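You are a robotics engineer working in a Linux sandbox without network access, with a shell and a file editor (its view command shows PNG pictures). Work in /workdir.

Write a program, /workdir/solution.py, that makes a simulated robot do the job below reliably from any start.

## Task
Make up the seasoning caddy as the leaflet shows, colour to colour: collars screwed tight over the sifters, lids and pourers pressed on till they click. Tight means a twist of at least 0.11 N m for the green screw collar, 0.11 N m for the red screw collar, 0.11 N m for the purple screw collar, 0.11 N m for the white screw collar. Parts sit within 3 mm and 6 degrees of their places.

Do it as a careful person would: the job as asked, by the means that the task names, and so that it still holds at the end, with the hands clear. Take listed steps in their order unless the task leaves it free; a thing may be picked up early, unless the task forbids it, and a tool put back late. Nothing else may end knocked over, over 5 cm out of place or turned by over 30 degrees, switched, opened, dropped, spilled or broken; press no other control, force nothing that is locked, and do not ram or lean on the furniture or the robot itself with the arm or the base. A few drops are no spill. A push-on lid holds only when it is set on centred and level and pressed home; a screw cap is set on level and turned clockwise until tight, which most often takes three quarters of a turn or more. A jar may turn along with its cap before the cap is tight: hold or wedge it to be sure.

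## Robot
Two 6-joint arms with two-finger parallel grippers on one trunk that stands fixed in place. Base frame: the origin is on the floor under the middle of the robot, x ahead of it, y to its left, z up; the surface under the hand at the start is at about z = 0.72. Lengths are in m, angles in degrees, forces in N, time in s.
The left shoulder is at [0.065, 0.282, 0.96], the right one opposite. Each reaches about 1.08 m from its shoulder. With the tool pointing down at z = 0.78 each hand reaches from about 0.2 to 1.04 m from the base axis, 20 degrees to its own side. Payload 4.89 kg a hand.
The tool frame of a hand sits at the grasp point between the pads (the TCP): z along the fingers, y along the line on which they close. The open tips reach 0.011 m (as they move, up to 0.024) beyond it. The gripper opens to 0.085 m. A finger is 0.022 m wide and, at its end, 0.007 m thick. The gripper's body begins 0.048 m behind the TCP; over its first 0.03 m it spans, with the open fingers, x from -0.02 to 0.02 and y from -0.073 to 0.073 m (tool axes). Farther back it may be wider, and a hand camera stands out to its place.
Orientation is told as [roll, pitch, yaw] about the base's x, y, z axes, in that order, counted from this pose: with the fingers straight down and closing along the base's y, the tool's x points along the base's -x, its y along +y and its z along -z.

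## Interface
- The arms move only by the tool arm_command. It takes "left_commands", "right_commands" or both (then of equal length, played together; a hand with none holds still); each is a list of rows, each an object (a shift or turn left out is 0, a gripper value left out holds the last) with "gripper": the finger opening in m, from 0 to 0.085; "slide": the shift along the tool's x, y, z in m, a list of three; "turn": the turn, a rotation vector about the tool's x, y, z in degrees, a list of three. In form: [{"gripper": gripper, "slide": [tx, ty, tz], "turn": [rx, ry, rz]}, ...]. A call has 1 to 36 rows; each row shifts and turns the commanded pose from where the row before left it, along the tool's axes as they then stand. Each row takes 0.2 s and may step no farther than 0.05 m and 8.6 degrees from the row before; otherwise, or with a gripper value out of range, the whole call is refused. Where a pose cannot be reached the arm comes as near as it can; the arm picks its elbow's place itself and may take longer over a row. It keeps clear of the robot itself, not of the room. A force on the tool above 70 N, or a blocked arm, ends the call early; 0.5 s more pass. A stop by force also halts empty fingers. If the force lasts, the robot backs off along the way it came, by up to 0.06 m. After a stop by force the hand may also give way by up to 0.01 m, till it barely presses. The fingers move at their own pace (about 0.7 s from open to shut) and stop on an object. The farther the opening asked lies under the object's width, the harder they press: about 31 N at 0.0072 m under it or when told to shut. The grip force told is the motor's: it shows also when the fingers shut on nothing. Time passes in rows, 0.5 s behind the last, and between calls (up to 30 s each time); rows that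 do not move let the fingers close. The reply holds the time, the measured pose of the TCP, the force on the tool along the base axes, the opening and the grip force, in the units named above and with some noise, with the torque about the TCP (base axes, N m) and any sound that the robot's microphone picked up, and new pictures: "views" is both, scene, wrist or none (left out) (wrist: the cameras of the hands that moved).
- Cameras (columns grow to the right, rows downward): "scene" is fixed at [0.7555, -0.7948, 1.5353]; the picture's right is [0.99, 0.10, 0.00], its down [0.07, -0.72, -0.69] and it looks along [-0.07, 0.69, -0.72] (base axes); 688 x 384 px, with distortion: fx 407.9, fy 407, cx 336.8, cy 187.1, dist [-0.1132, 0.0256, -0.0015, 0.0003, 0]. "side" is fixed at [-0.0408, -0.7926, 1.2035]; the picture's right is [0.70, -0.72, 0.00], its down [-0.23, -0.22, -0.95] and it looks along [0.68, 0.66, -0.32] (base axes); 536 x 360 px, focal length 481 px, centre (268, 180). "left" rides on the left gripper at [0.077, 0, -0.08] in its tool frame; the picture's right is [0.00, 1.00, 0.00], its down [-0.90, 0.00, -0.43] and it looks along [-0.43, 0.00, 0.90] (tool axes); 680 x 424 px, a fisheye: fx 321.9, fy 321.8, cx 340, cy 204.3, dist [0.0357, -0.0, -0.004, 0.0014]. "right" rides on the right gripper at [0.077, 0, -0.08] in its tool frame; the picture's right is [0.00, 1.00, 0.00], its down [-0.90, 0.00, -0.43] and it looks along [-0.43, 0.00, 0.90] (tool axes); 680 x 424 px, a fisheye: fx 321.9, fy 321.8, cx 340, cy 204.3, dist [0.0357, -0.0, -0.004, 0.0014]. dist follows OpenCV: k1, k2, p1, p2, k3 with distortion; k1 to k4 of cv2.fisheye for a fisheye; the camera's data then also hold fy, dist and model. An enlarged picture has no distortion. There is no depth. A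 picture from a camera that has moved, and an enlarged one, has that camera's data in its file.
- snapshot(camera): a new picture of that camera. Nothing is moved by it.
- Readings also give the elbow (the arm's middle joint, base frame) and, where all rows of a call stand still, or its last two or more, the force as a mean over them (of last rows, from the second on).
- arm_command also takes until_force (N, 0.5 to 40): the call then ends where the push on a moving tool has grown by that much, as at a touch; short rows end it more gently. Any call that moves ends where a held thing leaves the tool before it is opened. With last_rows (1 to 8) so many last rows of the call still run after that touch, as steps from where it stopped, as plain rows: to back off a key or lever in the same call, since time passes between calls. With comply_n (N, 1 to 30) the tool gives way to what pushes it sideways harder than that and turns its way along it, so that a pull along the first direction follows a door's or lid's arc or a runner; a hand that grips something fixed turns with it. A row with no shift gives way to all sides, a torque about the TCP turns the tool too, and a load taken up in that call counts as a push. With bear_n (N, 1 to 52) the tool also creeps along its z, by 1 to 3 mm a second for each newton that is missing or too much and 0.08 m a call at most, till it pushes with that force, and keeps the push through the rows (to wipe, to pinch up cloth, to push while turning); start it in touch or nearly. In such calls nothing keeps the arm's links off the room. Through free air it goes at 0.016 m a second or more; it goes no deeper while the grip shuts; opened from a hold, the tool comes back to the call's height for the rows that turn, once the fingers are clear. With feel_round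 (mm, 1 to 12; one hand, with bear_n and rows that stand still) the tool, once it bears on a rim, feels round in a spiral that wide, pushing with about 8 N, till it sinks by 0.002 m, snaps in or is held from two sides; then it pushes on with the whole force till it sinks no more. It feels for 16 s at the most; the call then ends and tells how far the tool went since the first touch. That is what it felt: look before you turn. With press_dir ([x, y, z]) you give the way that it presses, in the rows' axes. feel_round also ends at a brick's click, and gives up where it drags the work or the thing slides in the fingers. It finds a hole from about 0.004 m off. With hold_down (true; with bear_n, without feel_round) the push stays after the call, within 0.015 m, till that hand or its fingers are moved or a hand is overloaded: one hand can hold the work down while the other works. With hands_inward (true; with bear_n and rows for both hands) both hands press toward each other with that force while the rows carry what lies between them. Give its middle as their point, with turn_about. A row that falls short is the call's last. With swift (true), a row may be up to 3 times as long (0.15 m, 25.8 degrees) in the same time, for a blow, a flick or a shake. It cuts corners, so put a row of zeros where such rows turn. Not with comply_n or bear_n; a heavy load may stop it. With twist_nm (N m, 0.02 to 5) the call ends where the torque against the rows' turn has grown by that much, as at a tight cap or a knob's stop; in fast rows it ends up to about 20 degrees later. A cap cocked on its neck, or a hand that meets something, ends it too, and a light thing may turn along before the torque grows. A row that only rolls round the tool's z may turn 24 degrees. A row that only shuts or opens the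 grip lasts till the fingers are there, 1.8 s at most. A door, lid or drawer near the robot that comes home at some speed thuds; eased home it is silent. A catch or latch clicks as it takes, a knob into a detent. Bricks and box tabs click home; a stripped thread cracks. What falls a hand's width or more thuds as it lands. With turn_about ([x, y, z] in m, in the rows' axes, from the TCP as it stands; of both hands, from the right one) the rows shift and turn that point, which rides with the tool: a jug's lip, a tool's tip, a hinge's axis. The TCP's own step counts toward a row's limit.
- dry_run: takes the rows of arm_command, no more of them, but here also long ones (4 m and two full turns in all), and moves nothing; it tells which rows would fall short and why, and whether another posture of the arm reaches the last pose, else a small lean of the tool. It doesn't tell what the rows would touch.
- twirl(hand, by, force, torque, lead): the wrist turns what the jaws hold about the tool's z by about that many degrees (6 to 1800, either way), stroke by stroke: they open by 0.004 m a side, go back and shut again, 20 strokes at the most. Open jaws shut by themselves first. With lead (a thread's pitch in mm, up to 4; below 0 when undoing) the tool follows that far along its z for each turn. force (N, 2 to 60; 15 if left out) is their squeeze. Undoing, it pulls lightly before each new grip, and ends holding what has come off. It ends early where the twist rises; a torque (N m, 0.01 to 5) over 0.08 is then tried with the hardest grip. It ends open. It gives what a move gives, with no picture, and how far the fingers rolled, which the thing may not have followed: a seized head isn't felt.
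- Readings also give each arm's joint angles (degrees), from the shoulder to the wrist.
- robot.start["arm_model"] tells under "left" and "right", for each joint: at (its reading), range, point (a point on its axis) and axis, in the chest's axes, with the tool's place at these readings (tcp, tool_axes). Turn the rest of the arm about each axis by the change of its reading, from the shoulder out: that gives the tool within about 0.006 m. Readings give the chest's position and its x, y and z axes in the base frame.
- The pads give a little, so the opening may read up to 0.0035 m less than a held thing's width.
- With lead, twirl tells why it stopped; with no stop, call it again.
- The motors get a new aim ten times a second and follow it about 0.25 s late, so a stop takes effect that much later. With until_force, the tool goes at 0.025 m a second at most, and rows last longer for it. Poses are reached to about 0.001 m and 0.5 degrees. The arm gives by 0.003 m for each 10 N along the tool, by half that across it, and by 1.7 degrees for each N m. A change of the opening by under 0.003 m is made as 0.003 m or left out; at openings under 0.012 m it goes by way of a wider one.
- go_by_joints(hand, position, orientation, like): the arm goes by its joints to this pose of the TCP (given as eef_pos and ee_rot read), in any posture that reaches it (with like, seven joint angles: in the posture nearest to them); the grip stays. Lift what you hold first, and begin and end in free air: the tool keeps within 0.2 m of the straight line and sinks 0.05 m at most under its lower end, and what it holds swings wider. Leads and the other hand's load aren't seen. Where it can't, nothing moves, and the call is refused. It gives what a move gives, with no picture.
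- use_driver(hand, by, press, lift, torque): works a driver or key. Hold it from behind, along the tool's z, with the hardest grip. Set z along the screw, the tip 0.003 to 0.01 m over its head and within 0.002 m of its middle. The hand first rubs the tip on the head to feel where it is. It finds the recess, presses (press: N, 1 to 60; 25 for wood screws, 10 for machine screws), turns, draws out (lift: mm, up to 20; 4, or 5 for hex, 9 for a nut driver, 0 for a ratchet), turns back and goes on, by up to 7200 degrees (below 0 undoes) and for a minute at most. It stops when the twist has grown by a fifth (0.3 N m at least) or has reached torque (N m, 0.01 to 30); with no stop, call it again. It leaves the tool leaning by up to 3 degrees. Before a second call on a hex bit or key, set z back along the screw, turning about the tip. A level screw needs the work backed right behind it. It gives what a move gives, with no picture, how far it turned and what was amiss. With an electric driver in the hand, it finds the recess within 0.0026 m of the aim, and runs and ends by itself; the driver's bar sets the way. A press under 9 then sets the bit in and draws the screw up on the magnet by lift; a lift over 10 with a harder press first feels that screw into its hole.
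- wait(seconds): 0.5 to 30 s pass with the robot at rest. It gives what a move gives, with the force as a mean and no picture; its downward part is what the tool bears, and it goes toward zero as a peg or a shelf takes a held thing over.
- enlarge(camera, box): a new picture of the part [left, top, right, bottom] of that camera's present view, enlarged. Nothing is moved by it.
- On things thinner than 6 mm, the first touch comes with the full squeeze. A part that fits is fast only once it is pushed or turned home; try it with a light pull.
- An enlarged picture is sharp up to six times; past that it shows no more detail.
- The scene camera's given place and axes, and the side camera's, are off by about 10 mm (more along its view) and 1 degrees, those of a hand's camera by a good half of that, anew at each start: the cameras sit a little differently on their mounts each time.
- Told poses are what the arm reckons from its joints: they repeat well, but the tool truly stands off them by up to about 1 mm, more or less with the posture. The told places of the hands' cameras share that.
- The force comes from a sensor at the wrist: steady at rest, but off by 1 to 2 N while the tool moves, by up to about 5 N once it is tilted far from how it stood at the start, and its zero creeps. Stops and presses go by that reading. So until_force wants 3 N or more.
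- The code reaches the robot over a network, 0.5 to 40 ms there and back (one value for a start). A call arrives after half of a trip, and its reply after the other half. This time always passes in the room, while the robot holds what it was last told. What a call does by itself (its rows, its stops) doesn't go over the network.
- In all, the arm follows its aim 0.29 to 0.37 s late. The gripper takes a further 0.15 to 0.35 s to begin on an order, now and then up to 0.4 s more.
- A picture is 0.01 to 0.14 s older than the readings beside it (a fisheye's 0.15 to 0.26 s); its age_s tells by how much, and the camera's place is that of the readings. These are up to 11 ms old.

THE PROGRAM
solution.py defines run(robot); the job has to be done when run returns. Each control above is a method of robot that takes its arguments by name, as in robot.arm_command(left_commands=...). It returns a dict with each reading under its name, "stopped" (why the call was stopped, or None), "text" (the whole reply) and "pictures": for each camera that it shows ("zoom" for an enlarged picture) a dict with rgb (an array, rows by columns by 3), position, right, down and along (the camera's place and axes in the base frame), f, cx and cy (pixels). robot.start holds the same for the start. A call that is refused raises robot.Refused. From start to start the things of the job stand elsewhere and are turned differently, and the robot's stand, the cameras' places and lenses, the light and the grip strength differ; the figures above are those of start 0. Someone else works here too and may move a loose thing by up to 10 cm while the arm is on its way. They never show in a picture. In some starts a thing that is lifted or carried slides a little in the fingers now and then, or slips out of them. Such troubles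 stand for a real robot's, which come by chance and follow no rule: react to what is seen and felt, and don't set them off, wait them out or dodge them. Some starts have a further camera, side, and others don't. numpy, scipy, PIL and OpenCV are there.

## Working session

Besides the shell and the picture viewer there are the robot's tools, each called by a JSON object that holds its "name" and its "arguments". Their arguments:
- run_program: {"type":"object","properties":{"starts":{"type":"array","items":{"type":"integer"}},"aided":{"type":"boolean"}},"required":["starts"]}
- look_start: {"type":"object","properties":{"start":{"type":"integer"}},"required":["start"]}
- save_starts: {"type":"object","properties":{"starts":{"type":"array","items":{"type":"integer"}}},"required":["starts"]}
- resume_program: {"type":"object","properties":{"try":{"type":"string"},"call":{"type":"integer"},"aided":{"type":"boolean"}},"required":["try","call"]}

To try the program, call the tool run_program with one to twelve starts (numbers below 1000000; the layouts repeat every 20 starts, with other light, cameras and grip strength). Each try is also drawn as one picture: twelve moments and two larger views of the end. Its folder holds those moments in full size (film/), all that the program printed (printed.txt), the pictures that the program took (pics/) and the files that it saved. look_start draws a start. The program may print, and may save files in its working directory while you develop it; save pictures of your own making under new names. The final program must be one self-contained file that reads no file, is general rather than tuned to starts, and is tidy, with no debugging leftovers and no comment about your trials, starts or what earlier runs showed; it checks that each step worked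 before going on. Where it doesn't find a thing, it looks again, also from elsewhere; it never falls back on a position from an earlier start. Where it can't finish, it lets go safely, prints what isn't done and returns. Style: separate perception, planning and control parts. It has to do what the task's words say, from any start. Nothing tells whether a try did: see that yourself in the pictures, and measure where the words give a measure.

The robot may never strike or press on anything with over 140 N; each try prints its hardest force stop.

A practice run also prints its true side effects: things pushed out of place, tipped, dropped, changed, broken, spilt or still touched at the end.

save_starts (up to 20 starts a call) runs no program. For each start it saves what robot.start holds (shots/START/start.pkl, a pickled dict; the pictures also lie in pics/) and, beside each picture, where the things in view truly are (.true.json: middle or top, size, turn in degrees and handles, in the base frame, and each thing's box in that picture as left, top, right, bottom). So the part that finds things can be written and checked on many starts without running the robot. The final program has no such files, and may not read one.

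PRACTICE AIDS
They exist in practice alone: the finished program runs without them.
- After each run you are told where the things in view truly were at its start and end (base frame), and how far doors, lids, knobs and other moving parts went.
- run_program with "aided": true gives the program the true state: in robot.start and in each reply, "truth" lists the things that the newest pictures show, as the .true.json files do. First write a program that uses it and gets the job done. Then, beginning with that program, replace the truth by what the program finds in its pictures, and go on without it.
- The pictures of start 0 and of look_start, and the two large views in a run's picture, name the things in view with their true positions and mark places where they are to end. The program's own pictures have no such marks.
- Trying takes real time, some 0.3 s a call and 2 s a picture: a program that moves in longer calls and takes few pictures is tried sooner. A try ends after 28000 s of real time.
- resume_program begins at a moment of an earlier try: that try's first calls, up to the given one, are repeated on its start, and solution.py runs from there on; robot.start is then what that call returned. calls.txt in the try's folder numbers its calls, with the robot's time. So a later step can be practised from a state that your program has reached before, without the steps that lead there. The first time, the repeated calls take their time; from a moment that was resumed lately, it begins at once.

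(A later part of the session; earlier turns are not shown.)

```bash
cd /workdir; cat src/60_arm.py src/65_cell.py
```

```text
# ======================================================================================================================
# Control: one arm with its hand and camera
# ======================================================================================================================

ROW_SHIFT, ROW_TURN, ROWS_PER_CALL = 0.047, np.radians(8.2), 36
FULL_OPENING = 0.085
HOVER = 0.055  # over a part: clear of it, and near enough for a good look


class Setback(Exception):
    """A step did not work out, and may be tried again."""


class Missing(Setback):
    def __init__(self, thing):
        super().__init__(f"the {thing} is not where it was")
        self.thing = thing


class BadHold(Setback):
    """The part has to be put down and taken afresh."""


class CaddyMoved(Setback):
    """The caddy has to be looked for."""


class Stuck(Exception):
    """The job cannot go on."""


def rows_through(poses):
    steps = [a.inverse() @ b for a, b in zip(poses, poses[1:])]
    return [{"slide": step.p.tolist(), "turn": Rotation.from_matrix(step.R).as_rotvec(degrees=True).tolist()}
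            for step in steps]


def pose_gap(a, b):
    """The distance and the angle between two poses."""
    return np.linalg.norm(a.p - b.p), Rotation.from_matrix(a.R.T @ b.R).magnitude()


class Arm:
    def __init__(self, robot, hand, readings):
        self.robot, self.hand, self.readings = robot, hand, readings
        chest = Pose(np.array(readings["chest position"]), np.array(readings["chest axes"]).T)
        self.chain = Kinematics(readings["arm_model"][hand], chest)
        self.lens = readings["pictures"][hand]
        self.aim = self.pose  # the commanded pose, from which the rows of a call count
        self.mount_error = None
        self.heard = ""  # the sounds of its calls since this was last emptied
        self.held = None  # the part in the fingers, with its pose in the tool frame
        self.held_width = 0.0

    def reading(self, name):
        return np.array(self.readings[f"{self.hand}_{name}"])

    @property
    def pose(self):
        R = Rotation.from_euler("xyz", self.reading("ee_rot"), degrees=True).as_matrix()
        return Pose(self.reading("eef_pos"), R @ POINTING_DOWN)

    @property
    def opening(self):
        return float(self.reading("gripper_width"))

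    @property
    def twist(self):
        """How far the wrist is turned from straight."""
        return self.pose.yaw - self.chain.bearing(self.pose.p)

    def load(self):
        """A list with the held part at its place in the world, or an empty one."""
        return [self.held.at(self.pose @ self.held.pose)] if self.held else []

    def gripping(self):
        """Whether the fingers still have the held part between them."""
        return self.opening > self.held_width - 0.0055

    def body(self):
        """Points over the hand and what it holds, in the tool frame."""
        return np.concatenate([hand_points(self.opening)] + ([self.held.outline()] if self.held else []))

    def ask(self, name, **arguments):
        try:
            return getattr(self.robot, name)(**arguments)
        except self.robot.Refused as refusal:
            raise Setback(f"the robot refused a call: {refusal}") from refusal

    def call(self, name, **arguments):
        """A call that moves the arm; its readings and sounds are kept."""
        reply = self.ask(name, **arguments)
        self.readings.update(reply)
        self.heard += " ".join(line for line in reply["text"].splitlines() if line.startswith("heard"))
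        return reply

    def send(self, rows, **options):
        reply = self.call("arm_command", **{self.hand + "_commands": rows}, **options)
        if reply["stopped"]:
            self.aim = self.pose
        return reply

    def can_follow(self, corners):
        """Whether the robot finds the path within reach and clear of itself."""
        rows = rows_through(sampled(self.chain, [self.aim] + corners, 0.15, 0.6))
        return "fall short" not in self.ask("dry_run", **{self.hand + "_commands": rows})["text"]

    def move(self, target, pace=1.0, corrections=1):
        """Goes straight to the pose through free air, easing in and out, and checks that it got there."""
        between, length, angle = glide(self.chain, self.aim, target)
        if length < 0.0001 and angle < np.radians(0.1):
            return
        shares = np.linspace(0, 1, int(1.5 * max(length / ROW_SHIFT, angle / ROW_TURN) / pace) + 2)
        rows = rows_through([between(share ** 2 * (3 - 2 * share)) for share in shares]) + [{}]
        for first in range(0, len(rows), ROWS_PER_CALL):
            stopped = self.send(rows[first:first + ROWS_PER_CALL])["stopped"]
            if stopped:
                raise Setback(f"the {self.hand} arm was stopped: {stopped}")
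        distance, angle = pose_gap(self.pose, target)
        self.aim = target.shifted(0.3 * (self.pose.p - target.p))
        if distance > 0.002 or angle > np.radians(0.4):
            self.aim = self.pose
        if distance > 0.003 or angle > np.radians(2):
            if not corrections:
                raise Setback(f"the {self.hand} arm fell short by {distance * 1000:.0f} mm")
            self.move(target, pace, corrections - 1)

    def rise(self, height):
        """Goes straight up, unless the tool is that high already."""
        if height > self.pose.p[2] + 0.001:
            self.move(self.aim.shifted(UP * (height - self.aim.p[2])), pace=0.6)

    def feel_toward(self, target, force, row=0.004):
        """Goes slowly to the pose, but ends at a touch. Returns whether something was touched."""
        between, length, _ = glide(self.chain, self.aim, target)
        poses = [between(share) for share in np.linspace(0, 1, min(int(length / row), ROWS_PER_CALL - 2) + 2)]
        self.aim = target
        return bool(self.send(rows_through(poses) + [{}], until_force=force)["stopped"])

    def twirl(self, degrees, torque):
        """Screws what is between the fingers by that much at most. Returns whether the twist rose to the torque."""
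        reply = self.call("twirl", hand=self.hand, by=degrees, force=20, torque=torque,
                          lead=float(np.sign(degrees)) * THREAD_PITCH * 1000)
        self.aim = self.pose
        return "rose to the torque" in reply["text"]

    def set_opening(self, opening):
        self.send([{"gripper": float(np.clip(opening, 0, FULL_OPENING))}, {}])

    def close_on(self, thing):
        """Grips a part, which has to stop the fingers at its width."""
        self.held_width = grip_width(thing)
        self.set_opening(self.held_width - 0.009)
        if not self.gripping() or self.opening > self.held_width + 0.002:
            self.set_opening(clear_opening(thing))
            raise Missing(thing)
        grip = self.pose.inverse() @ thing.pose
        self.held = thing.at(grip.shifted((0, -grip.p[1], 0)))

    def release(self):
        """Opens the fingers just clear of the held part, and returns that as it stands in the world."""
        part, = self.load()
        self.set_opening(clear_opening(part))
        self.held = None
        return part

    def rise_over(self, thing):
        self.rise(thing.outline()[:, 2].max() + HOVER)

    def picture(self, box):
        reply = self.ask("enlarge", camera=self.hand, box=box)
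        view = View(reply["pictures"]["zoom"], self.hand, self.pose, self.opening)
        return view if self.mount_error is None else view.calibrated(self.mount_error)

    def look(self, points):
        """An enlarged picture that takes in the points, as far as the camera can see them."""
        local = (self.pose @ CAMERA_IN_TOOL).to_local(points).reshape(-1, 1, 3)
        local[..., 2] = np.maximum(local[..., 2], 0.01)
        lens = self.lens
        matrix = np.array([[lens["f"], 0, lens["cx"]], [0, lens["fy"], lens["cy"]], [0, 0, 1]])
        pixels = cv2.fisheye.projectPoints(local, np.zeros(3), np.zeros(3), matrix, lens["dist"])[0][:, 0]
        size = np.array(lens["rgb"].shape[1::-1])
        low, high = pixels.min(0).clip(0, size), pixels.max(0).clip(0, size)
        half = np.clip((high - low).max() / 2 + 22, 60, size.min() / 2)
        middle = np.clip((low + high) / 2, half, size - half)
        return self.picture([int(value) for value in (*(middle - half), *(middle + half))])

    def look_below(self):
        """A wide picture of the table straight under the camera."""
        height, width = self.lens["rgb"].shape[:2]
        return self.picture([int(0.23 * width), 0, int(0.77 * width), int(0.54 * height)])


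# ======================================================================================================================
# Control: both arms in the scene
# ======================================================================================================================

SURVEY_HEIGHT = TABLE + 0.36
PARKING = {"right": (0.42, -0.60), "left": (0.38, 0.64)}


class Cell:
    """The two arms and the scene that they share. One arm works at a time while the other waits at its side."""

    def __init__(self, robot):
        readings = dict(robot.start)
        self.arms = [Arm(robot, hand, readings) for hand in PARKING]
        self.scene = None
        self.done = set()  # the places, as (kind, colour), whose parts have been fastened and checked
        self.twist = 0.0  # the turn of the wrist to prefer, so that a new attempt comes from another side

    @property
    def worker(self):
        """The arm that assembles; the other one only brings parts within its reach."""
        return self.arms[0]

    def park(self, arm):
        spot = hand_pose((*PARKING[arm.hand], SURVEY_HEIGHT), 0)
        if pose_gap(arm.pose, spot)[0] > 0.01:
            self.follow(arm, spot)

    def make_way_for(self, arm):
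        for other in self.arms:
            if other is not arm:
                self.park(other)

    def follow(self, arm, target):
        if self.scene is None:
            arm.rise(target.p[2])
            arm.move(target)
            return
        path = arm.held and plan_path(self.scene, arm.chain, arm.pose, target, arm.body(), loaded=True)
        if not (path and arm.can_follow(path)):
            path = plan_path(self.scene, arm.chain, arm.pose, target, arm.body())
        if path is None:
            raise Setback(f"no clear way for the {arm.hand} arm")
        for pose in path:
            arm.move(pose, pace=0.7 if arm.held else 1.0)

    def travel(self, arm, target):
        self.make_way_for(arm)
        self.follow(arm, target)

    def choose(self, arm, poses, body, target=None):
        """The best of the tool poses that the arm has room and reach for, or None."""
        for pose in roomiest(self.scene, arm.chain, poses, body, target, self.twist)[:8]:
            self.make_way_for(arm)
            path = plan_path(self.scene, arm.chain, arm.pose, pose, body)
            if path and arm.can_follow(path):
                return pose
        return None
```

```bash
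cd /workdir; cat src/70_look.py src/75_handle.py
```

```text
# ======================================================================================================================
# The job: looking
# ======================================================================================================================

SURVEY_ROWS = (0.42, 0.59, 0.76)
SURVEY_COLUMNS = {"right": (-0.5, -0.3, -0.1), "left": (0.28, 0.09)}
SURVEY_SHIFTS = ((0.03, 0.08), (-0.04, -0.07))


def tour(cell, shift):
    """Pictures of the whole table from high up; each arm takes those of its side, the worker last."""
    views = []
    for arm in cell.arms[::-1]:
        for index, y in enumerate(SURVEY_COLUMNS[arm.hand]):
            for x in SURVEY_ROWS[::(-1) ** index]:
                spot = hand_pose((x + shift[0], y + shift[1], SURVEY_HEIGHT), 0)
                if cell.scene is None or cell.scene.room_for(arm.chain, [spot], arm.body()) > 0.02:
                    cell.travel(arm, spot)
                    views.append(arm.look_below())
    return views


def caddy_views(cell, arm, caddy, swing):
    """Pictures of the whole caddy with the hand turned either way, and with it shifted to either side."""
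    cell.make_way_for(arm)
    views = []
    for twist, aside in ((-swing, 0), (0, -0.11), (0, 0.11), (swing, 0)):
        yaw = arm.chain.bearing(caddy.p) + twist
        outward = caddy.p + turn("z", yaw) @ (-0.04, aside, 0) - arm.chain.base
        outward *= min(1.0, 0.78 / np.hypot(*outward[:2]))
        arm.move(hand_pose((*(arm.chain.base + outward)[:2], TABLE + 0.31), yaw))
        views.append(arm.look(caddy_edges().placed(caddy).points))
    return views


def calibrate_from_afar(cell, arm, caddy):
    """Learns how the arm's camera sits on its mount. Returns the views used and the caddy's pose as they show it."""
    for swing in np.radians((85, 70, 100)):
        views = caddy_views(cell, arm, caddy, swing)
        error, fitted, quality = exact_mount(views, *rough_mount(views, caddy))
        if quality > 0.7:
            arm.mount_error = error
            return views, fitted
        caddy = search_caddy(views[-2:])[0]
    raise Setback(f"the {arm.hand} camera does not show the caddy clearly")


def calibrate_from_near(cell, far_views):
    """Refines the mount of the worker's camera with views of the empty caddy from as near as it will see the parts."""
    arm, scene = cell.worker, cell.scene
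    for least in (0.85, 0.75, 0.65):
        views = []
        for yaw in arm.chain.bearing(scene.caddy.p) + np.radians((150, 75, 0, -75, -150)):
            spot = hand_pose(scene.caddy.p + UP * 0.1, yaw)
            if scene.room_for(arm.chain, [spot], arm.body()) > 0.015:
                cell.travel(arm, spot)
                views.append(arm.look(caddy_edges().placed(scene.caddy).points))
        error, caddy, quality = exact_mount(far_views + views, arm.mount_error, scene.caddy)
        if quality > least:
            arm.mount_error, scene.caddy = error, caddy
            return
        find_caddy(cell)
        far_views, scene.caddy = calibrate_from_afar(cell, arm, scene.caddy)


def learn_scene(cell, views):
    """Finds the caddy in views of the whole table, calibrates both cameras on it, and finds the leaflet and parts."""
    caddy, _ = search_caddy(views)
    cell.arms.sort(key=lambda arm: np.linalg.norm(arm.chain.base - caddy.p))
    far_views, caddy = calibrate_from_afar(cell, cell.worker, caddy)
    calibrate_from_afar(cell, cell.arms[1], caddy)
    errors = {arm.hand: arm.mount_error for arm in cell.arms}
    views = [view.calibrated(errors[view.hand]) for view in views]
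    leaflet, quality = find_leaflet(views, caddy)
    if quality < 0.3:
        raise Setback("the leaflet, which the arms have to keep clear of, is not to be seen")
    cell.scene = Scene(caddy, leaflet)
    cell.scene.take_in(detect(views, WORK_AREA, AS_LAID_OUT, cell.scene.ruled_out))
    cell.scene.mark_spots(*bare_table(views, WORK_AREA))
    calibrate_from_near(cell, far_views)


def first_survey(cell):
    for shift in ((0, 0), *SURVEY_SHIFTS):
        try:
            learn_scene(cell, tour(cell, shift))
            return
        except Setback as trouble:
            print(f"Looking again: {trouble}.")
    raise Stuck("the pictures do not show where things stand")


def survey_again(cell, shift, kind):
    cell.scene.take_in(detect(tour(cell, shift), WORK_AREA, after_a_fall(kind), cell.scene.ruled_out))


def views_round(cell, point):
    """Pictures of the table round a point from a few places above it."""
    arm = min(cell.arms, key=lambda arm: max(np.hypot(*(point - arm.chain.base)[:2]), 0.75))
    body = arm.body()
    views = []
    for angle in np.radians((0, 120, 240)):
        eye = point[:2] + 0.07 * turn("z", angle)[:2, 0]
        yaw = arm.chain.bearing(eye)
        outward = turn("z", yaw)[:2, 0]
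        wanted = np.hypot(*(eye - arm.chain.base[:2])) + CAMERA_IN_TOOL.p[0]
        for reach in np.clip(wanted, 0.42, 0.82) - np.arange(0, 0.25, 0.04):
            spot = hand_pose((*(arm.chain.base[:2] + reach * outward), TABLE + 0.27), yaw)
            if cell.scene.room_for(arm.chain, [spot], body) > 0.02:
                cell.travel(arm, spot)
                views.append(arm.look_below().without(arm.load()))
                break
    return views


def look_round(cell, thing):
    """Takes anew what lies near the place where a part last was. If it was missed there before, it may be leaning."""
    scene, views = cell.scene, views_round(cell, thing.middle)
    sought = after_a_fall(thing.kind) + (propped_up(thing.kind) if scene.doubts(thing) > 1 else [])
    found = detect(views, around(thing.middle, 0.17), sought, scene.ruled_out) if views else []
    scene.take_in([other for other in found if not other.leaning or other.crowds(thing, 0.04)])


def look_in_odd_places(cell, kind, colour, point):
    """Looks round a point for a small part that leans against something or lies on top of the caddy."""
    scene, views, area = cell.scene, views_round(cell, point), around(point, 0.17)
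    stable = [(kind, attitude) for attitude in SHAPES[kind].attitudes if attitude != LYING or kind == "pourer"]
    if views and not SHAPES[kind].square:
        found = detect(views, area, after_a_fall(kind) + propped_up(kind), scene.ruled_out)
        found += detect(views, area, stable, scene.off_caddy, CADDY_HEIGHT)
        scene.take_in([thing for thing in found if thing.fits(kind, colour)])


def find(cell, kind, colour):
    """The loose part for this place. If none is known, the table is looked over, then the places where one got lost."""
    scene = cell.scene
    for shift in SURVEY_SHIFTS:
        if scene.likeliest(kind, colour) is None:
            survey_again(cell, shift, kind)
        for lost in [thing for thing in scene.lost[::-1] if thing.fits(kind, colour)][:4]:
            if scene.likeliest(kind, colour) is None:
                look_in_odd_places(cell, kind, colour, lost.middle + np.append(shift, 0) / 3)
    thing = scene.likeliest(kind, colour)
    if thing is None:
        raise Stuck(f"no {kind} for the {colour} place is to be seen")
    return thing


def find_caddy(cell):
    """Looks for the caddy in the neighbourhood of where it was."""
    scene = cell.scene
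    views = views_round(cell, scene.caddy.p)
    yaws = scene.caddy.yaw + np.radians(np.arange(-60, 61, 4))
    rough, _ = match_caddy(views, around(scene.caddy.p, 0.3), yaws, 0.004)
    rough, _ = match_caddy(views, around(rough.p, 0.19), rough.yaw + np.radians(np.arange(-4, 5)), 0.002)
    hiding = [Thing(kind, colour, rough @ pose) for (kind, colour), pose in scene.seated.items()]
    caddy, quality = fit_caddy([view.without(hiding) for view in views], rough)
    if quality > 0.6:
        scene.caddy = caddy


def track_caddy(scene, arm):
    """Takes the caddy's pose anew from where the hand is."""
    view = arm.look(caddy_edges().placed(scene.caddy).points)
    hiding = scene.seated_things() + scene.loose + arm.load()
    caddy, quality = fit_caddy([view.without(hiding)], scene.caddy)
    if quality < 0.6:
        raise CaddyMoved("the caddy is not where it was")
    scene.caddy = caddy


def confirm(scene, arm, thing):
    """Takes a loose part's pose anew from where the hand is."""
    view = arm.look(thing.outline())
    view = view.without(scene.in_front_of(thing, view.camera.p))
    fitted = fit_on_table(thing, [view], (0.003, 0.002, 0.0015, 0.001, 0.001),
                          ring_of_starts(0.004) + ring_of_starts(0.009))
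    if fitted.score < least_fit(thing, view) or not looks_like(fitted, view):
        raise Missing(thing)
    thing.pose = fitted.pose


def seen_in_hand(arm):
    """Takes anew how the held part sits in the fingers. Returns whether the picture shows that."""
    part = arm.held
    if not arm.gripping():
        raise Setback(f"the {part} is not in the fingers")
    placed, = arm.load()
    view = arm.look(placed.outline())
    pose, quality = fit_in_hand(part, view)
    seen = quality > least_fit(placed, view)
    if seen:
        part.pose = pose
    return seen


def check_hold(arm):
    """Makes sure that the held part is seen, and that the fingertips would not reach its place before it does."""
    part = arm.held
    seen = seen_in_hand(arm)
    if not seen or part.pose.to_local(UP * fingertip(arm.opening))[2] < TIP_HEIGHTS[part.kind] - 0.0025:
        raise BadHold(f"the {part} has shifted in the fingers")


def measure_seated(scene, arm, kind, colour):
    """Takes anew where in the caddy a seated part stands, by its top. Returns whether it is seen there."""
    thing = scene.seated_thing(kind, colour)
    top = thing.pose.to_world(contour_edges(False, thing.length, thing.shape.radius).points)
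    view = arm.look(top).without(arm.load())
    fitted = fit_seated(thing, view, above=-1 if kind in ("lid", "pourer") else thing.length - 0.007)
    seen = fitted.score > least_fit(thing, view) and bool(arm.held or looks_like(fitted, view) or kind != "sifter")
    if seen:
        scene.seat(kind, colour, fitted.pose)
    return seen


def jar_skew(scene, arm, colour):
    """How far a seated jar is turned from square in its pocket, by its label; None if that is not seen."""
    jar = scene.seated_thing("jar", colour)
    hiding = [scene.seated_thing(*key) for key in scene.seated if key != ("jar", colour) and key[1] == colour]
    fitted = fit_seated(jar, arm.look(jar.outline()).without(hiding), above=CADDY_HEIGHT - POCKET_FLOOR)
    return wrap(fitted.pose.yaw - scene.caddy.yaw, np.pi / 2) if fitted.score > 0.4 else None


# ======================================================================================================================
# The job: picking up and putting down
# ======================================================================================================================

def take(cell, arm, thing, grasp):
    """Looks at the part from close by, lowers the open fingers round it, grips it and lifts it a little."""
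    grip = grasp.inverse() @ thing.pose
    above = UP * (thing.outline()[:, 2].max() + HOVER - grasp.p[2])
    arm.set_opening(clear_opening(thing))
    cell.travel(arm, grasp.shifted(above))
    confirm(cell.scene, arm, thing)
    grasp = thing.pose @ grip.inverse()
    arm.move(grasp.shifted(above - UP * 0.02))
    if arm.feel_toward(grasp, 5):
        raise Missing(thing)
    confirm(cell.scene, arm, thing)
    arm.move(thing.pose @ grip.inverse())
    arm.close_on(thing)
    cell.scene.loose.remove(thing)
    arm.rise(arm.pose.p[2] + 0.015)


def resting_place(cell, arm, pitch):
    """The tool pose that sets the held part on a free spot, pitched by this much and handy for the worker; or None."""
    scene, part, worker = cell.scene, arm.held, cell.worker
    attitude = part.at(arm.pose.nudged((0, 0, 0, 0, pitch, 0)) @ part.pose).settled()

    def handy(thing):
        if scene.clearance(thing.outline()) < 0.012:
            return False
        if thing.attitude == UPRIGHT or thing.attitude not in thing.shape.attitudes:
            return True
        return any(roomiest(scene, worker.chain, grasps[::3], open_hand(thing), None)
                   for grasps, _ in rolling_grasps(thing))

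    for spot in free_spots(scene, {arm.chain, worker.chain}):
        rests = [part.resting(spot, turn("z", angle) @ attitude) for angle in np.radians(np.arange(0, 360, 20))]
        tool = cell.choose(arm, [setting_down(part, rest) for rest in rests if handy(rest)], open_hand(part))
        if tool:
            return tool
    return None


def touch_down(cell, arm, pitch):
    """Lowers the held part on a free spot. Returns the pose that it should have, and how far above that it touched."""
    part = arm.held
    tool = resting_place(cell, arm, pitch) or resting_place(cell, arm, 0.0)
    if tool is None:
        raise Setback(f"no room to put the {part} down")
    rest = tool @ part.pose
    cell.travel(arm, tool.shifted(UP * 0.04))
    if seen_in_hand(arm):
        tool = rest @ part.pose.inverse()
    arm.move(tool.shifted(UP * 0.025))
    arm.feel_toward(tool.shifted(-UP * 0.004), 4, row=0.003)
    if not arm.gripping():
        raise Setback(f"the {part} has left the fingers")
    return rest, arm.pose.p[2] - tool.p[2]


def put_down(cell, arm, pitch=0.0):
    """Sets the held part on the table, pitched by this much if there is room for that.

    If it touches too early, it is tried elsewhere; the same touch there means that it hangs lower in the fingers.
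    """
    scene = cell.scene
    rest, early = touch_down(cell, arm, pitch)
    if early > 0.012:
        scene.unhandy += [rest.p] * 3
        rest, again = touch_down(cell, arm, 0.0)
        if again > 0.012 and abs(again - early) > 0.003:
            raise Setback(f"the {arm.held} did not come down on the table")
    part = arm.release()
    part = part.resting(part.middle[:2], rest.R)
    scene.take_in([part])
    arm.rise_over(part)
    if part.attitude not in part.shape.attitudes:
        look_round(cell, part)


def bring(cell, thing):
    """Moves a part a step nearer to standing where the worker can take it from straight above."""
    arms = sorted(cell.arms, key=lambda arm: level_gap(arm.chain.base, thing.middle))
    for ways, arm in itertools.product(ways_to_bring(thing), arms):
        for grasps, pitch in ways:
            grasp = cell.choose(arm, grasps, open_hand(thing), thing.middle)
            if grasp:
                take(cell, arm, thing, grasp)
                seen_in_hand(arm)
                if not pitch:
                    cell.scene.unhandy.append(thing.middle)
                put_down(cell, arm, pitch)
                return
    raise Missing(thing)


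def pick_up(cell, kind, colour):
    """Ends with the part for this place held upright in the worker's hand."""
    for _ in range(6):
        thing = find(cell, kind, colour)
        grasps = standing_grasps(thing, 0) if thing.attitude == UPRIGHT else []
        grasp = cell.choose(cell.worker, grasps, open_hand(thing), thing.middle)
        if grasp:
            take(cell, cell.worker, thing, grasp)
            check_hold(cell.worker)
            return
        bring(cell, thing)
    raise Setback(f"the {thing} cannot be brought within reach")
```

```bash
cd /workdir; cat src/80_seat.py src/90_job.py
```

```text
# ======================================================================================================================
# The job: putting the parts in their places
# ======================================================================================================================

TIGHTENING_TORQUE = 0.25  # N m; a good margin over the twist that counts as tight
TWIRL_OPENING = 0.07
PRESSING_FORCE = 35
CLICK = re.compile("snap|click")
LANDINGS = {  # the force of the first touch in its place, and how high over its seat a part may stand then
    "jar": (6, 0.008), "cruet": (6, 0.008), "sifter": (4, 0.0045), "collar": (4, THREAD_TRAVEL + 0.003),
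    "lid": (4, 0.0035), "pourer": (4, 0.008)}
RETOUCHES = [np.zeros(3)] + [0.0007 * turn("z", angle)[:, 0] for angle in np.radians((0, 180, 60, 240, 120, 300))]
PRESSING_OPENINGS = {"sifter": 0.024, "collar": 0.029, "lid": 0.016, "pourer": 0.014}  # fingertips on its flat top


def screwing_hand():
    """Points over the room that the hand sweeps as it screws."""
    points = hand_points(TWIRL_OPENING)
    return np.concatenate([points @ turn("z", angle).T for angle in np.radians((-90, -45, 0, 45, 90))])


def line_up(cell, colour):
    """Brings the held part level and exactly over its place, just short of touching. Returns the pose to end in."""
    arm, scene = cell.worker, cell.scene
    part = arm.held
    goal = scene.place_of(part.kind, colour)
    options = [goal.nudged((0, 0, 0, 0, 0, angle)) @ part.pose.inverse() for angle in fitting_turns(part)]
    tool = cell.choose(arm, options, screwing_hand() if part.kind == "collar" else open_hand(part), goal.p)
    if tool is None:
        raise BadHold(f"no room to set the {part} in its place")
    turned = goal.inverse() @ tool @ part.pose
    rim = TABLE + CADDY_HEIGHT
    if part.kind in BASE_OF:
        rim = scene.seated_thing(BASE_OF[part.kind], colour).outline()[:, 2].max()

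    def tool_at(foot):
        end = scene.place_of(part.kind, colour) @ turned
        return end.shifted(UP * (foot - end.p[2])) @ part.pose.inverse()

    cell.travel(arm, tool_at(max(rim + HOVER, CARRY_HEIGHT + 0.005)))
    track_caddy(scene, arm)
    arm.move(tool_at(rim + HOVER))
    check_hold(arm)
    if part.kind in BASE_OF and not measure_seated(scene, arm, BASE_OF[part.kind], colour):
        cell.done.discard((BASE_OF[part.kind], colour))
        raise BadHold(f"the place for the {part} is not seen clearly")
    arm.move(tool_at(rim + 0.007), pace=0.5)
    check_hold(arm)
    arm.move(tool_at(rim + 0.004))
    return tool_at(scene.place_of(part.kind, colour).p[2])


def lower_into(arm, end):
    """Lowers the held part until it rests in its place. Where it meets the rim, it is tried a hair to the side."""
    force, highest = LANDINGS[arm.held.kind]
    rise = UP * (arm.aim.p[2] - end.p[2])
    for aside in RETOUCHES:
        arm.move(end.shifted(aside + rise))
        if not (arm.feel_toward(end.shifted(aside - UP * 0.004), force, row=0.002) and arm.gripping()):
            break
        if arm.pose.p[2] - end.p[2] < highest:
            return
    raise BadHold(f"the {arm.held} did not go into its place")


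def set_on(cell, colour):
    """Sets the held part on its place, presses it if it is to click, and lets go of it."""
    arm, scene = cell.worker, cell.scene
    kind = arm.held.kind
    arm.heard = ""
    lower_into(arm, line_up(cell, colour))
    scene.seat(kind, colour, arm.load()[0].pose)
    if kind in ("lid", "pourer"):
        arm.feel_toward(arm.aim.shifted(-UP * 0.013), 15, row=0.001)
    part = arm.release()
    if kind != "collar":
        arm.rise_over(part)


def over_seated(cell, kind, colour, body, twist):
    """A tool pose with which to come down on the middle of a seated part's top."""
    thing = cell.scene.seated_thing(kind, colour)
    top = thing.pose.p + UP * (thing.length + fingertip(0.02))
    poses = [hand_pose(top, yaw) for yaw in np.radians(np.arange(0, 360, 20))]
    ranked = roomiest(cell.scene, cell.worker.chain, poses, body, top, twist)
    if not ranked:
        raise Setback(f"no room over the {thing}")
    return ranked[0]


def hover_over(cell, kind, colour, twist):
    arm = cell.worker
    cell.travel(arm, over_seated(cell, kind, colour, arm.body(), twist).shifted(UP * 0.07))
    track_caddy(cell.scene, arm)


def check_seated(cell, kind, colour):
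    """Makes sure by eye that a part is in its place, from other sides too if the first look does not show it."""
    for twist in (None, *np.radians((80, -80, 0))):
        if twist is not None:
            hover_over(cell, kind, colour, twist)
        if measure_seated(cell.scene, cell.worker, kind, colour):
            return
    raise Missing(cell.scene.unseat(kind, colour))


def press_top(cell, kind, colour, force):
    """Presses on a seated part with the fingertips. Returns how far its top stands above where it should."""
    arm = cell.worker
    opening = PRESSING_OPENINGS[kind]
    tool = over_seated(cell, kind, colour, hand_points(opening), arm.twist)
    tool = tool.shifted(UP * (fingertip(opening) - fingertip(0.02)))
    arm.set_opening(opening)
    arm.move(tool.shifted(UP * (arm.pose.p[2] - tool.p[2])))
    arm.move(tool.shifted(UP * 0.022))
    if not arm.feel_toward(tool.shifted(-UP * 0.005), 4, row=0.002) or arm.pose.p[2] < tool.p[2] - 0.003:
        arm.rise(tool.p[2] + 0.05)
        raise Missing(cell.scene.unseat(kind, colour))
    if force > 4:
        arm.feel_toward(tool.shifted(-UP * 0.022), force, row=0.001)
    proud = arm.pose.p[2] - tool.p[2]
    arm.rise(tool.p[2] + 0.05)
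    return proud


def level_out(cell, kind, colour):
    """Presses lightly on a part that may be cocked in its place. If it still stands high, it is to be set on anew."""
    proud = press_top(cell, kind, colour, 8)
    if proud > LANDINGS[kind][1]:
        cell.scene.loosen(kind, colour, proud)
        raise Setback(f"the {kind} for the {colour} place sits badly")


def press_home(cell, kind, colour):
    """Presses a lid or pourer harder, with the fingertips, if it has not clicked yet."""
    arm = cell.worker
    check_seated(cell, kind, colour)
    if not CLICK.search(arm.heard):
        proud = press_top(cell, kind, colour, PRESSING_FORCE)
        if not CLICK.search(arm.heard) and proud > 0.0005:
            cell.scene.loosen(kind, colour, proud)
            raise Setback(f"the {colour} {kind} did not click")


def round_collar(cell, colour, raised):
    """Brings the open fingers down round a seated collar, upright and with room to screw. Returns the collar."""
    arm = cell.worker
    collar = cell.scene.seated_thing("collar", colour)
    collar.pose = collar.pose.shifted(UP * raised)
    grasps = roomiest(cell.scene, arm.chain, standing_grasps(collar, 0), screwing_hand(), collar.middle, arm.twist)
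    if not grasps:
        raise Setback(f"no room for the fingers round the {collar}")
    arm.set_opening(clear_opening(collar))
    arm.move(grasps[0].shifted(UP * (arm.pose.p[2] - grasps[0].p[2])))
    if arm.feel_toward(grasps[0], 5):
        raise Setback(f"the fingers do not go round the {collar}")
    return collar


def square_up(cell, colour):
    """Turns a jar back by its collar where tightening has left it askew in its pocket."""
    arm = cell.worker
    for _ in range(3):
        skew = jar_skew(cell.scene, arm, colour)
        if skew is None or abs(skew) < np.radians(2):
            return
        arm.close_on(round_collar(cell, colour, 0.0))
        arm.move(Pose(arm.aim.p, turn("z", -skew) @ arm.aim.R), pace=0.1)
        arm.rise_over(arm.release())


def screw_tight(cell, kind, colour):
    """Screws a collar down until the twist is reached and it sits at full depth; else unscrews it for a fresh start."""
    arm = cell.worker
    proud = THREAD_TRAVEL
    for _ in range(3):
        collar = round_collar(cell, colour, proud)
        tight = arm.twirl(1260, TIGHTENING_TORQUE)
        arm.rise_over(collar)
        proud = press_top(cell, kind, colour, 4)
        if tight and proud < 0.0015:
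            check_seated(cell, kind, colour)
            square_up(cell, colour)
            return
    round_collar(cell, colour, proud)
    arm.twirl(-1080, 4 * TIGHTENING_TORQUE)
    arm.set_opening(TWIRL_OPENING)
    cell.scene.loosen(kind, colour, THREAD_TRAVEL)
    raise Setback(f"the {colour} collar did not screw down")


FINISHING = {"jar": check_seated, "sifter": check_seated, "collar": screw_tight,
             "lid": press_home, "cruet": check_seated, "pourer": press_home}


# ======================================================================================================================
# The job: its steps in order, and what to do when one fails
# ======================================================================================================================

PLACES = [(kind, colour) for kind in STEPS for colour in SHAPES["jar" if kind == "sifter" else kind].colours]
ATTEMPT_TWISTS = np.radians((0, 0, 60, -60, 30, -30, 100, -100))


def recover(cell, setback, kind, colour):
    """Frees the hands where need be, and gets what is known of the scene in line with what is there.

    A part that has slipped out right over its place is taken to lie there, until it is felt for and looked at.
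    """
    scene = cell.scene
    lost = [setback.thing] if isinstance(setback, Missing) else []
    for arm in cell.arms:
        if arm.held and not arm.gripping():
            part = arm.release()
            lost.append(part)
            place = scene.place_of(kind, colour)
            if part.fits(kind, colour) and level_gap(part.middle, place.p) < 0.015:
                scene.seat(kind, colour, Pose(place.p, part.pose.R))
    for thing in lost:
        scene.write_off(thing)
    if isinstance(setback, CaddyMoved):
        find_caddy(cell)
    for arm in cell.arms:
        ready = arm is cell.worker and arm.held and arm.held.kind == kind and arm.held.pose.R[2, 2] < -0.97
        if arm.held and (isinstance(setback, BadHold) or not ready):
            put_down(cell, arm)
    for thing in lost:
        look_round(cell, thing)


def work_on(cell, kind, colour):
    """Takes the part for a place from wherever it has got to until it is fast there."""
    if (kind, colour) in cell.scene.seated:
        hover_over(cell, kind, colour, cell.twist)
        if kind in BASE_OF:
            level_out(cell, kind, colour)
    else:
        if cell.worker.held is None:
            pick_up(cell, kind, colour)
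        set_on(cell, colour)
    FINISHING[kind](cell, kind, colour)
    cell.done.add((kind, colour))


def still_to_do(cell):
    return [place for place in PLACES if place not in cell.done]


def assemble(cell):
    """Works on the first place that is not done, again and again; each place gets so many attempts."""
    twists = {place: list(ATTEMPT_TWISTS) for place in PLACES}
    setback = None
    while still_to_do(cell):
        place = still_to_do(cell)[0]
        if not twists[place]:
            raise Stuck(f"every attempt at the {place[1]} place's {place[0]} has failed")
        cell.twist = twists[place].pop(0)
        try:
            if setback:
                recover(cell, setback, *place)
            work_on(cell, *place)
            setback = None
        except Setback as trouble:
            setback = trouble
            print(f"Trying again: {setback}.")


def empty_hand(cell, arm):
    """Puts down what an arm still holds: on a free spot, or failing that on whatever is under it."""
    try:
        if arm.held and arm.gripping():
            put_down(cell, arm)
    except Setback:
        for part in arm.load():
            arm.feel_toward(arm.aim.shifted(UP * (TABLE - part.outline()[:, 2].min())), 4)
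    if arm.held:
        arm.release()


def withdraw(cell):
    """Takes both hands out of the way, empty."""
    for arm in cell.arms:
        try:
            empty_hand(cell, arm)
            cell.park(arm)
        except Setback as trouble:
            print(f"The {arm.hand} arm could not withdraw: {trouble}.")


def run(robot):
    cell = Cell(robot)
    try:
        first_survey(cell)
        assemble(cell)
    except Stuck as trouble:
        print(f"Giving up: {trouble}.")
    withdraw(cell)
    left = ", ".join(f"{kind} ({colour})" for kind, colour in still_to_do(cell))
    print(f"Not done: {left}." if left else "The caddy is made up.")
```

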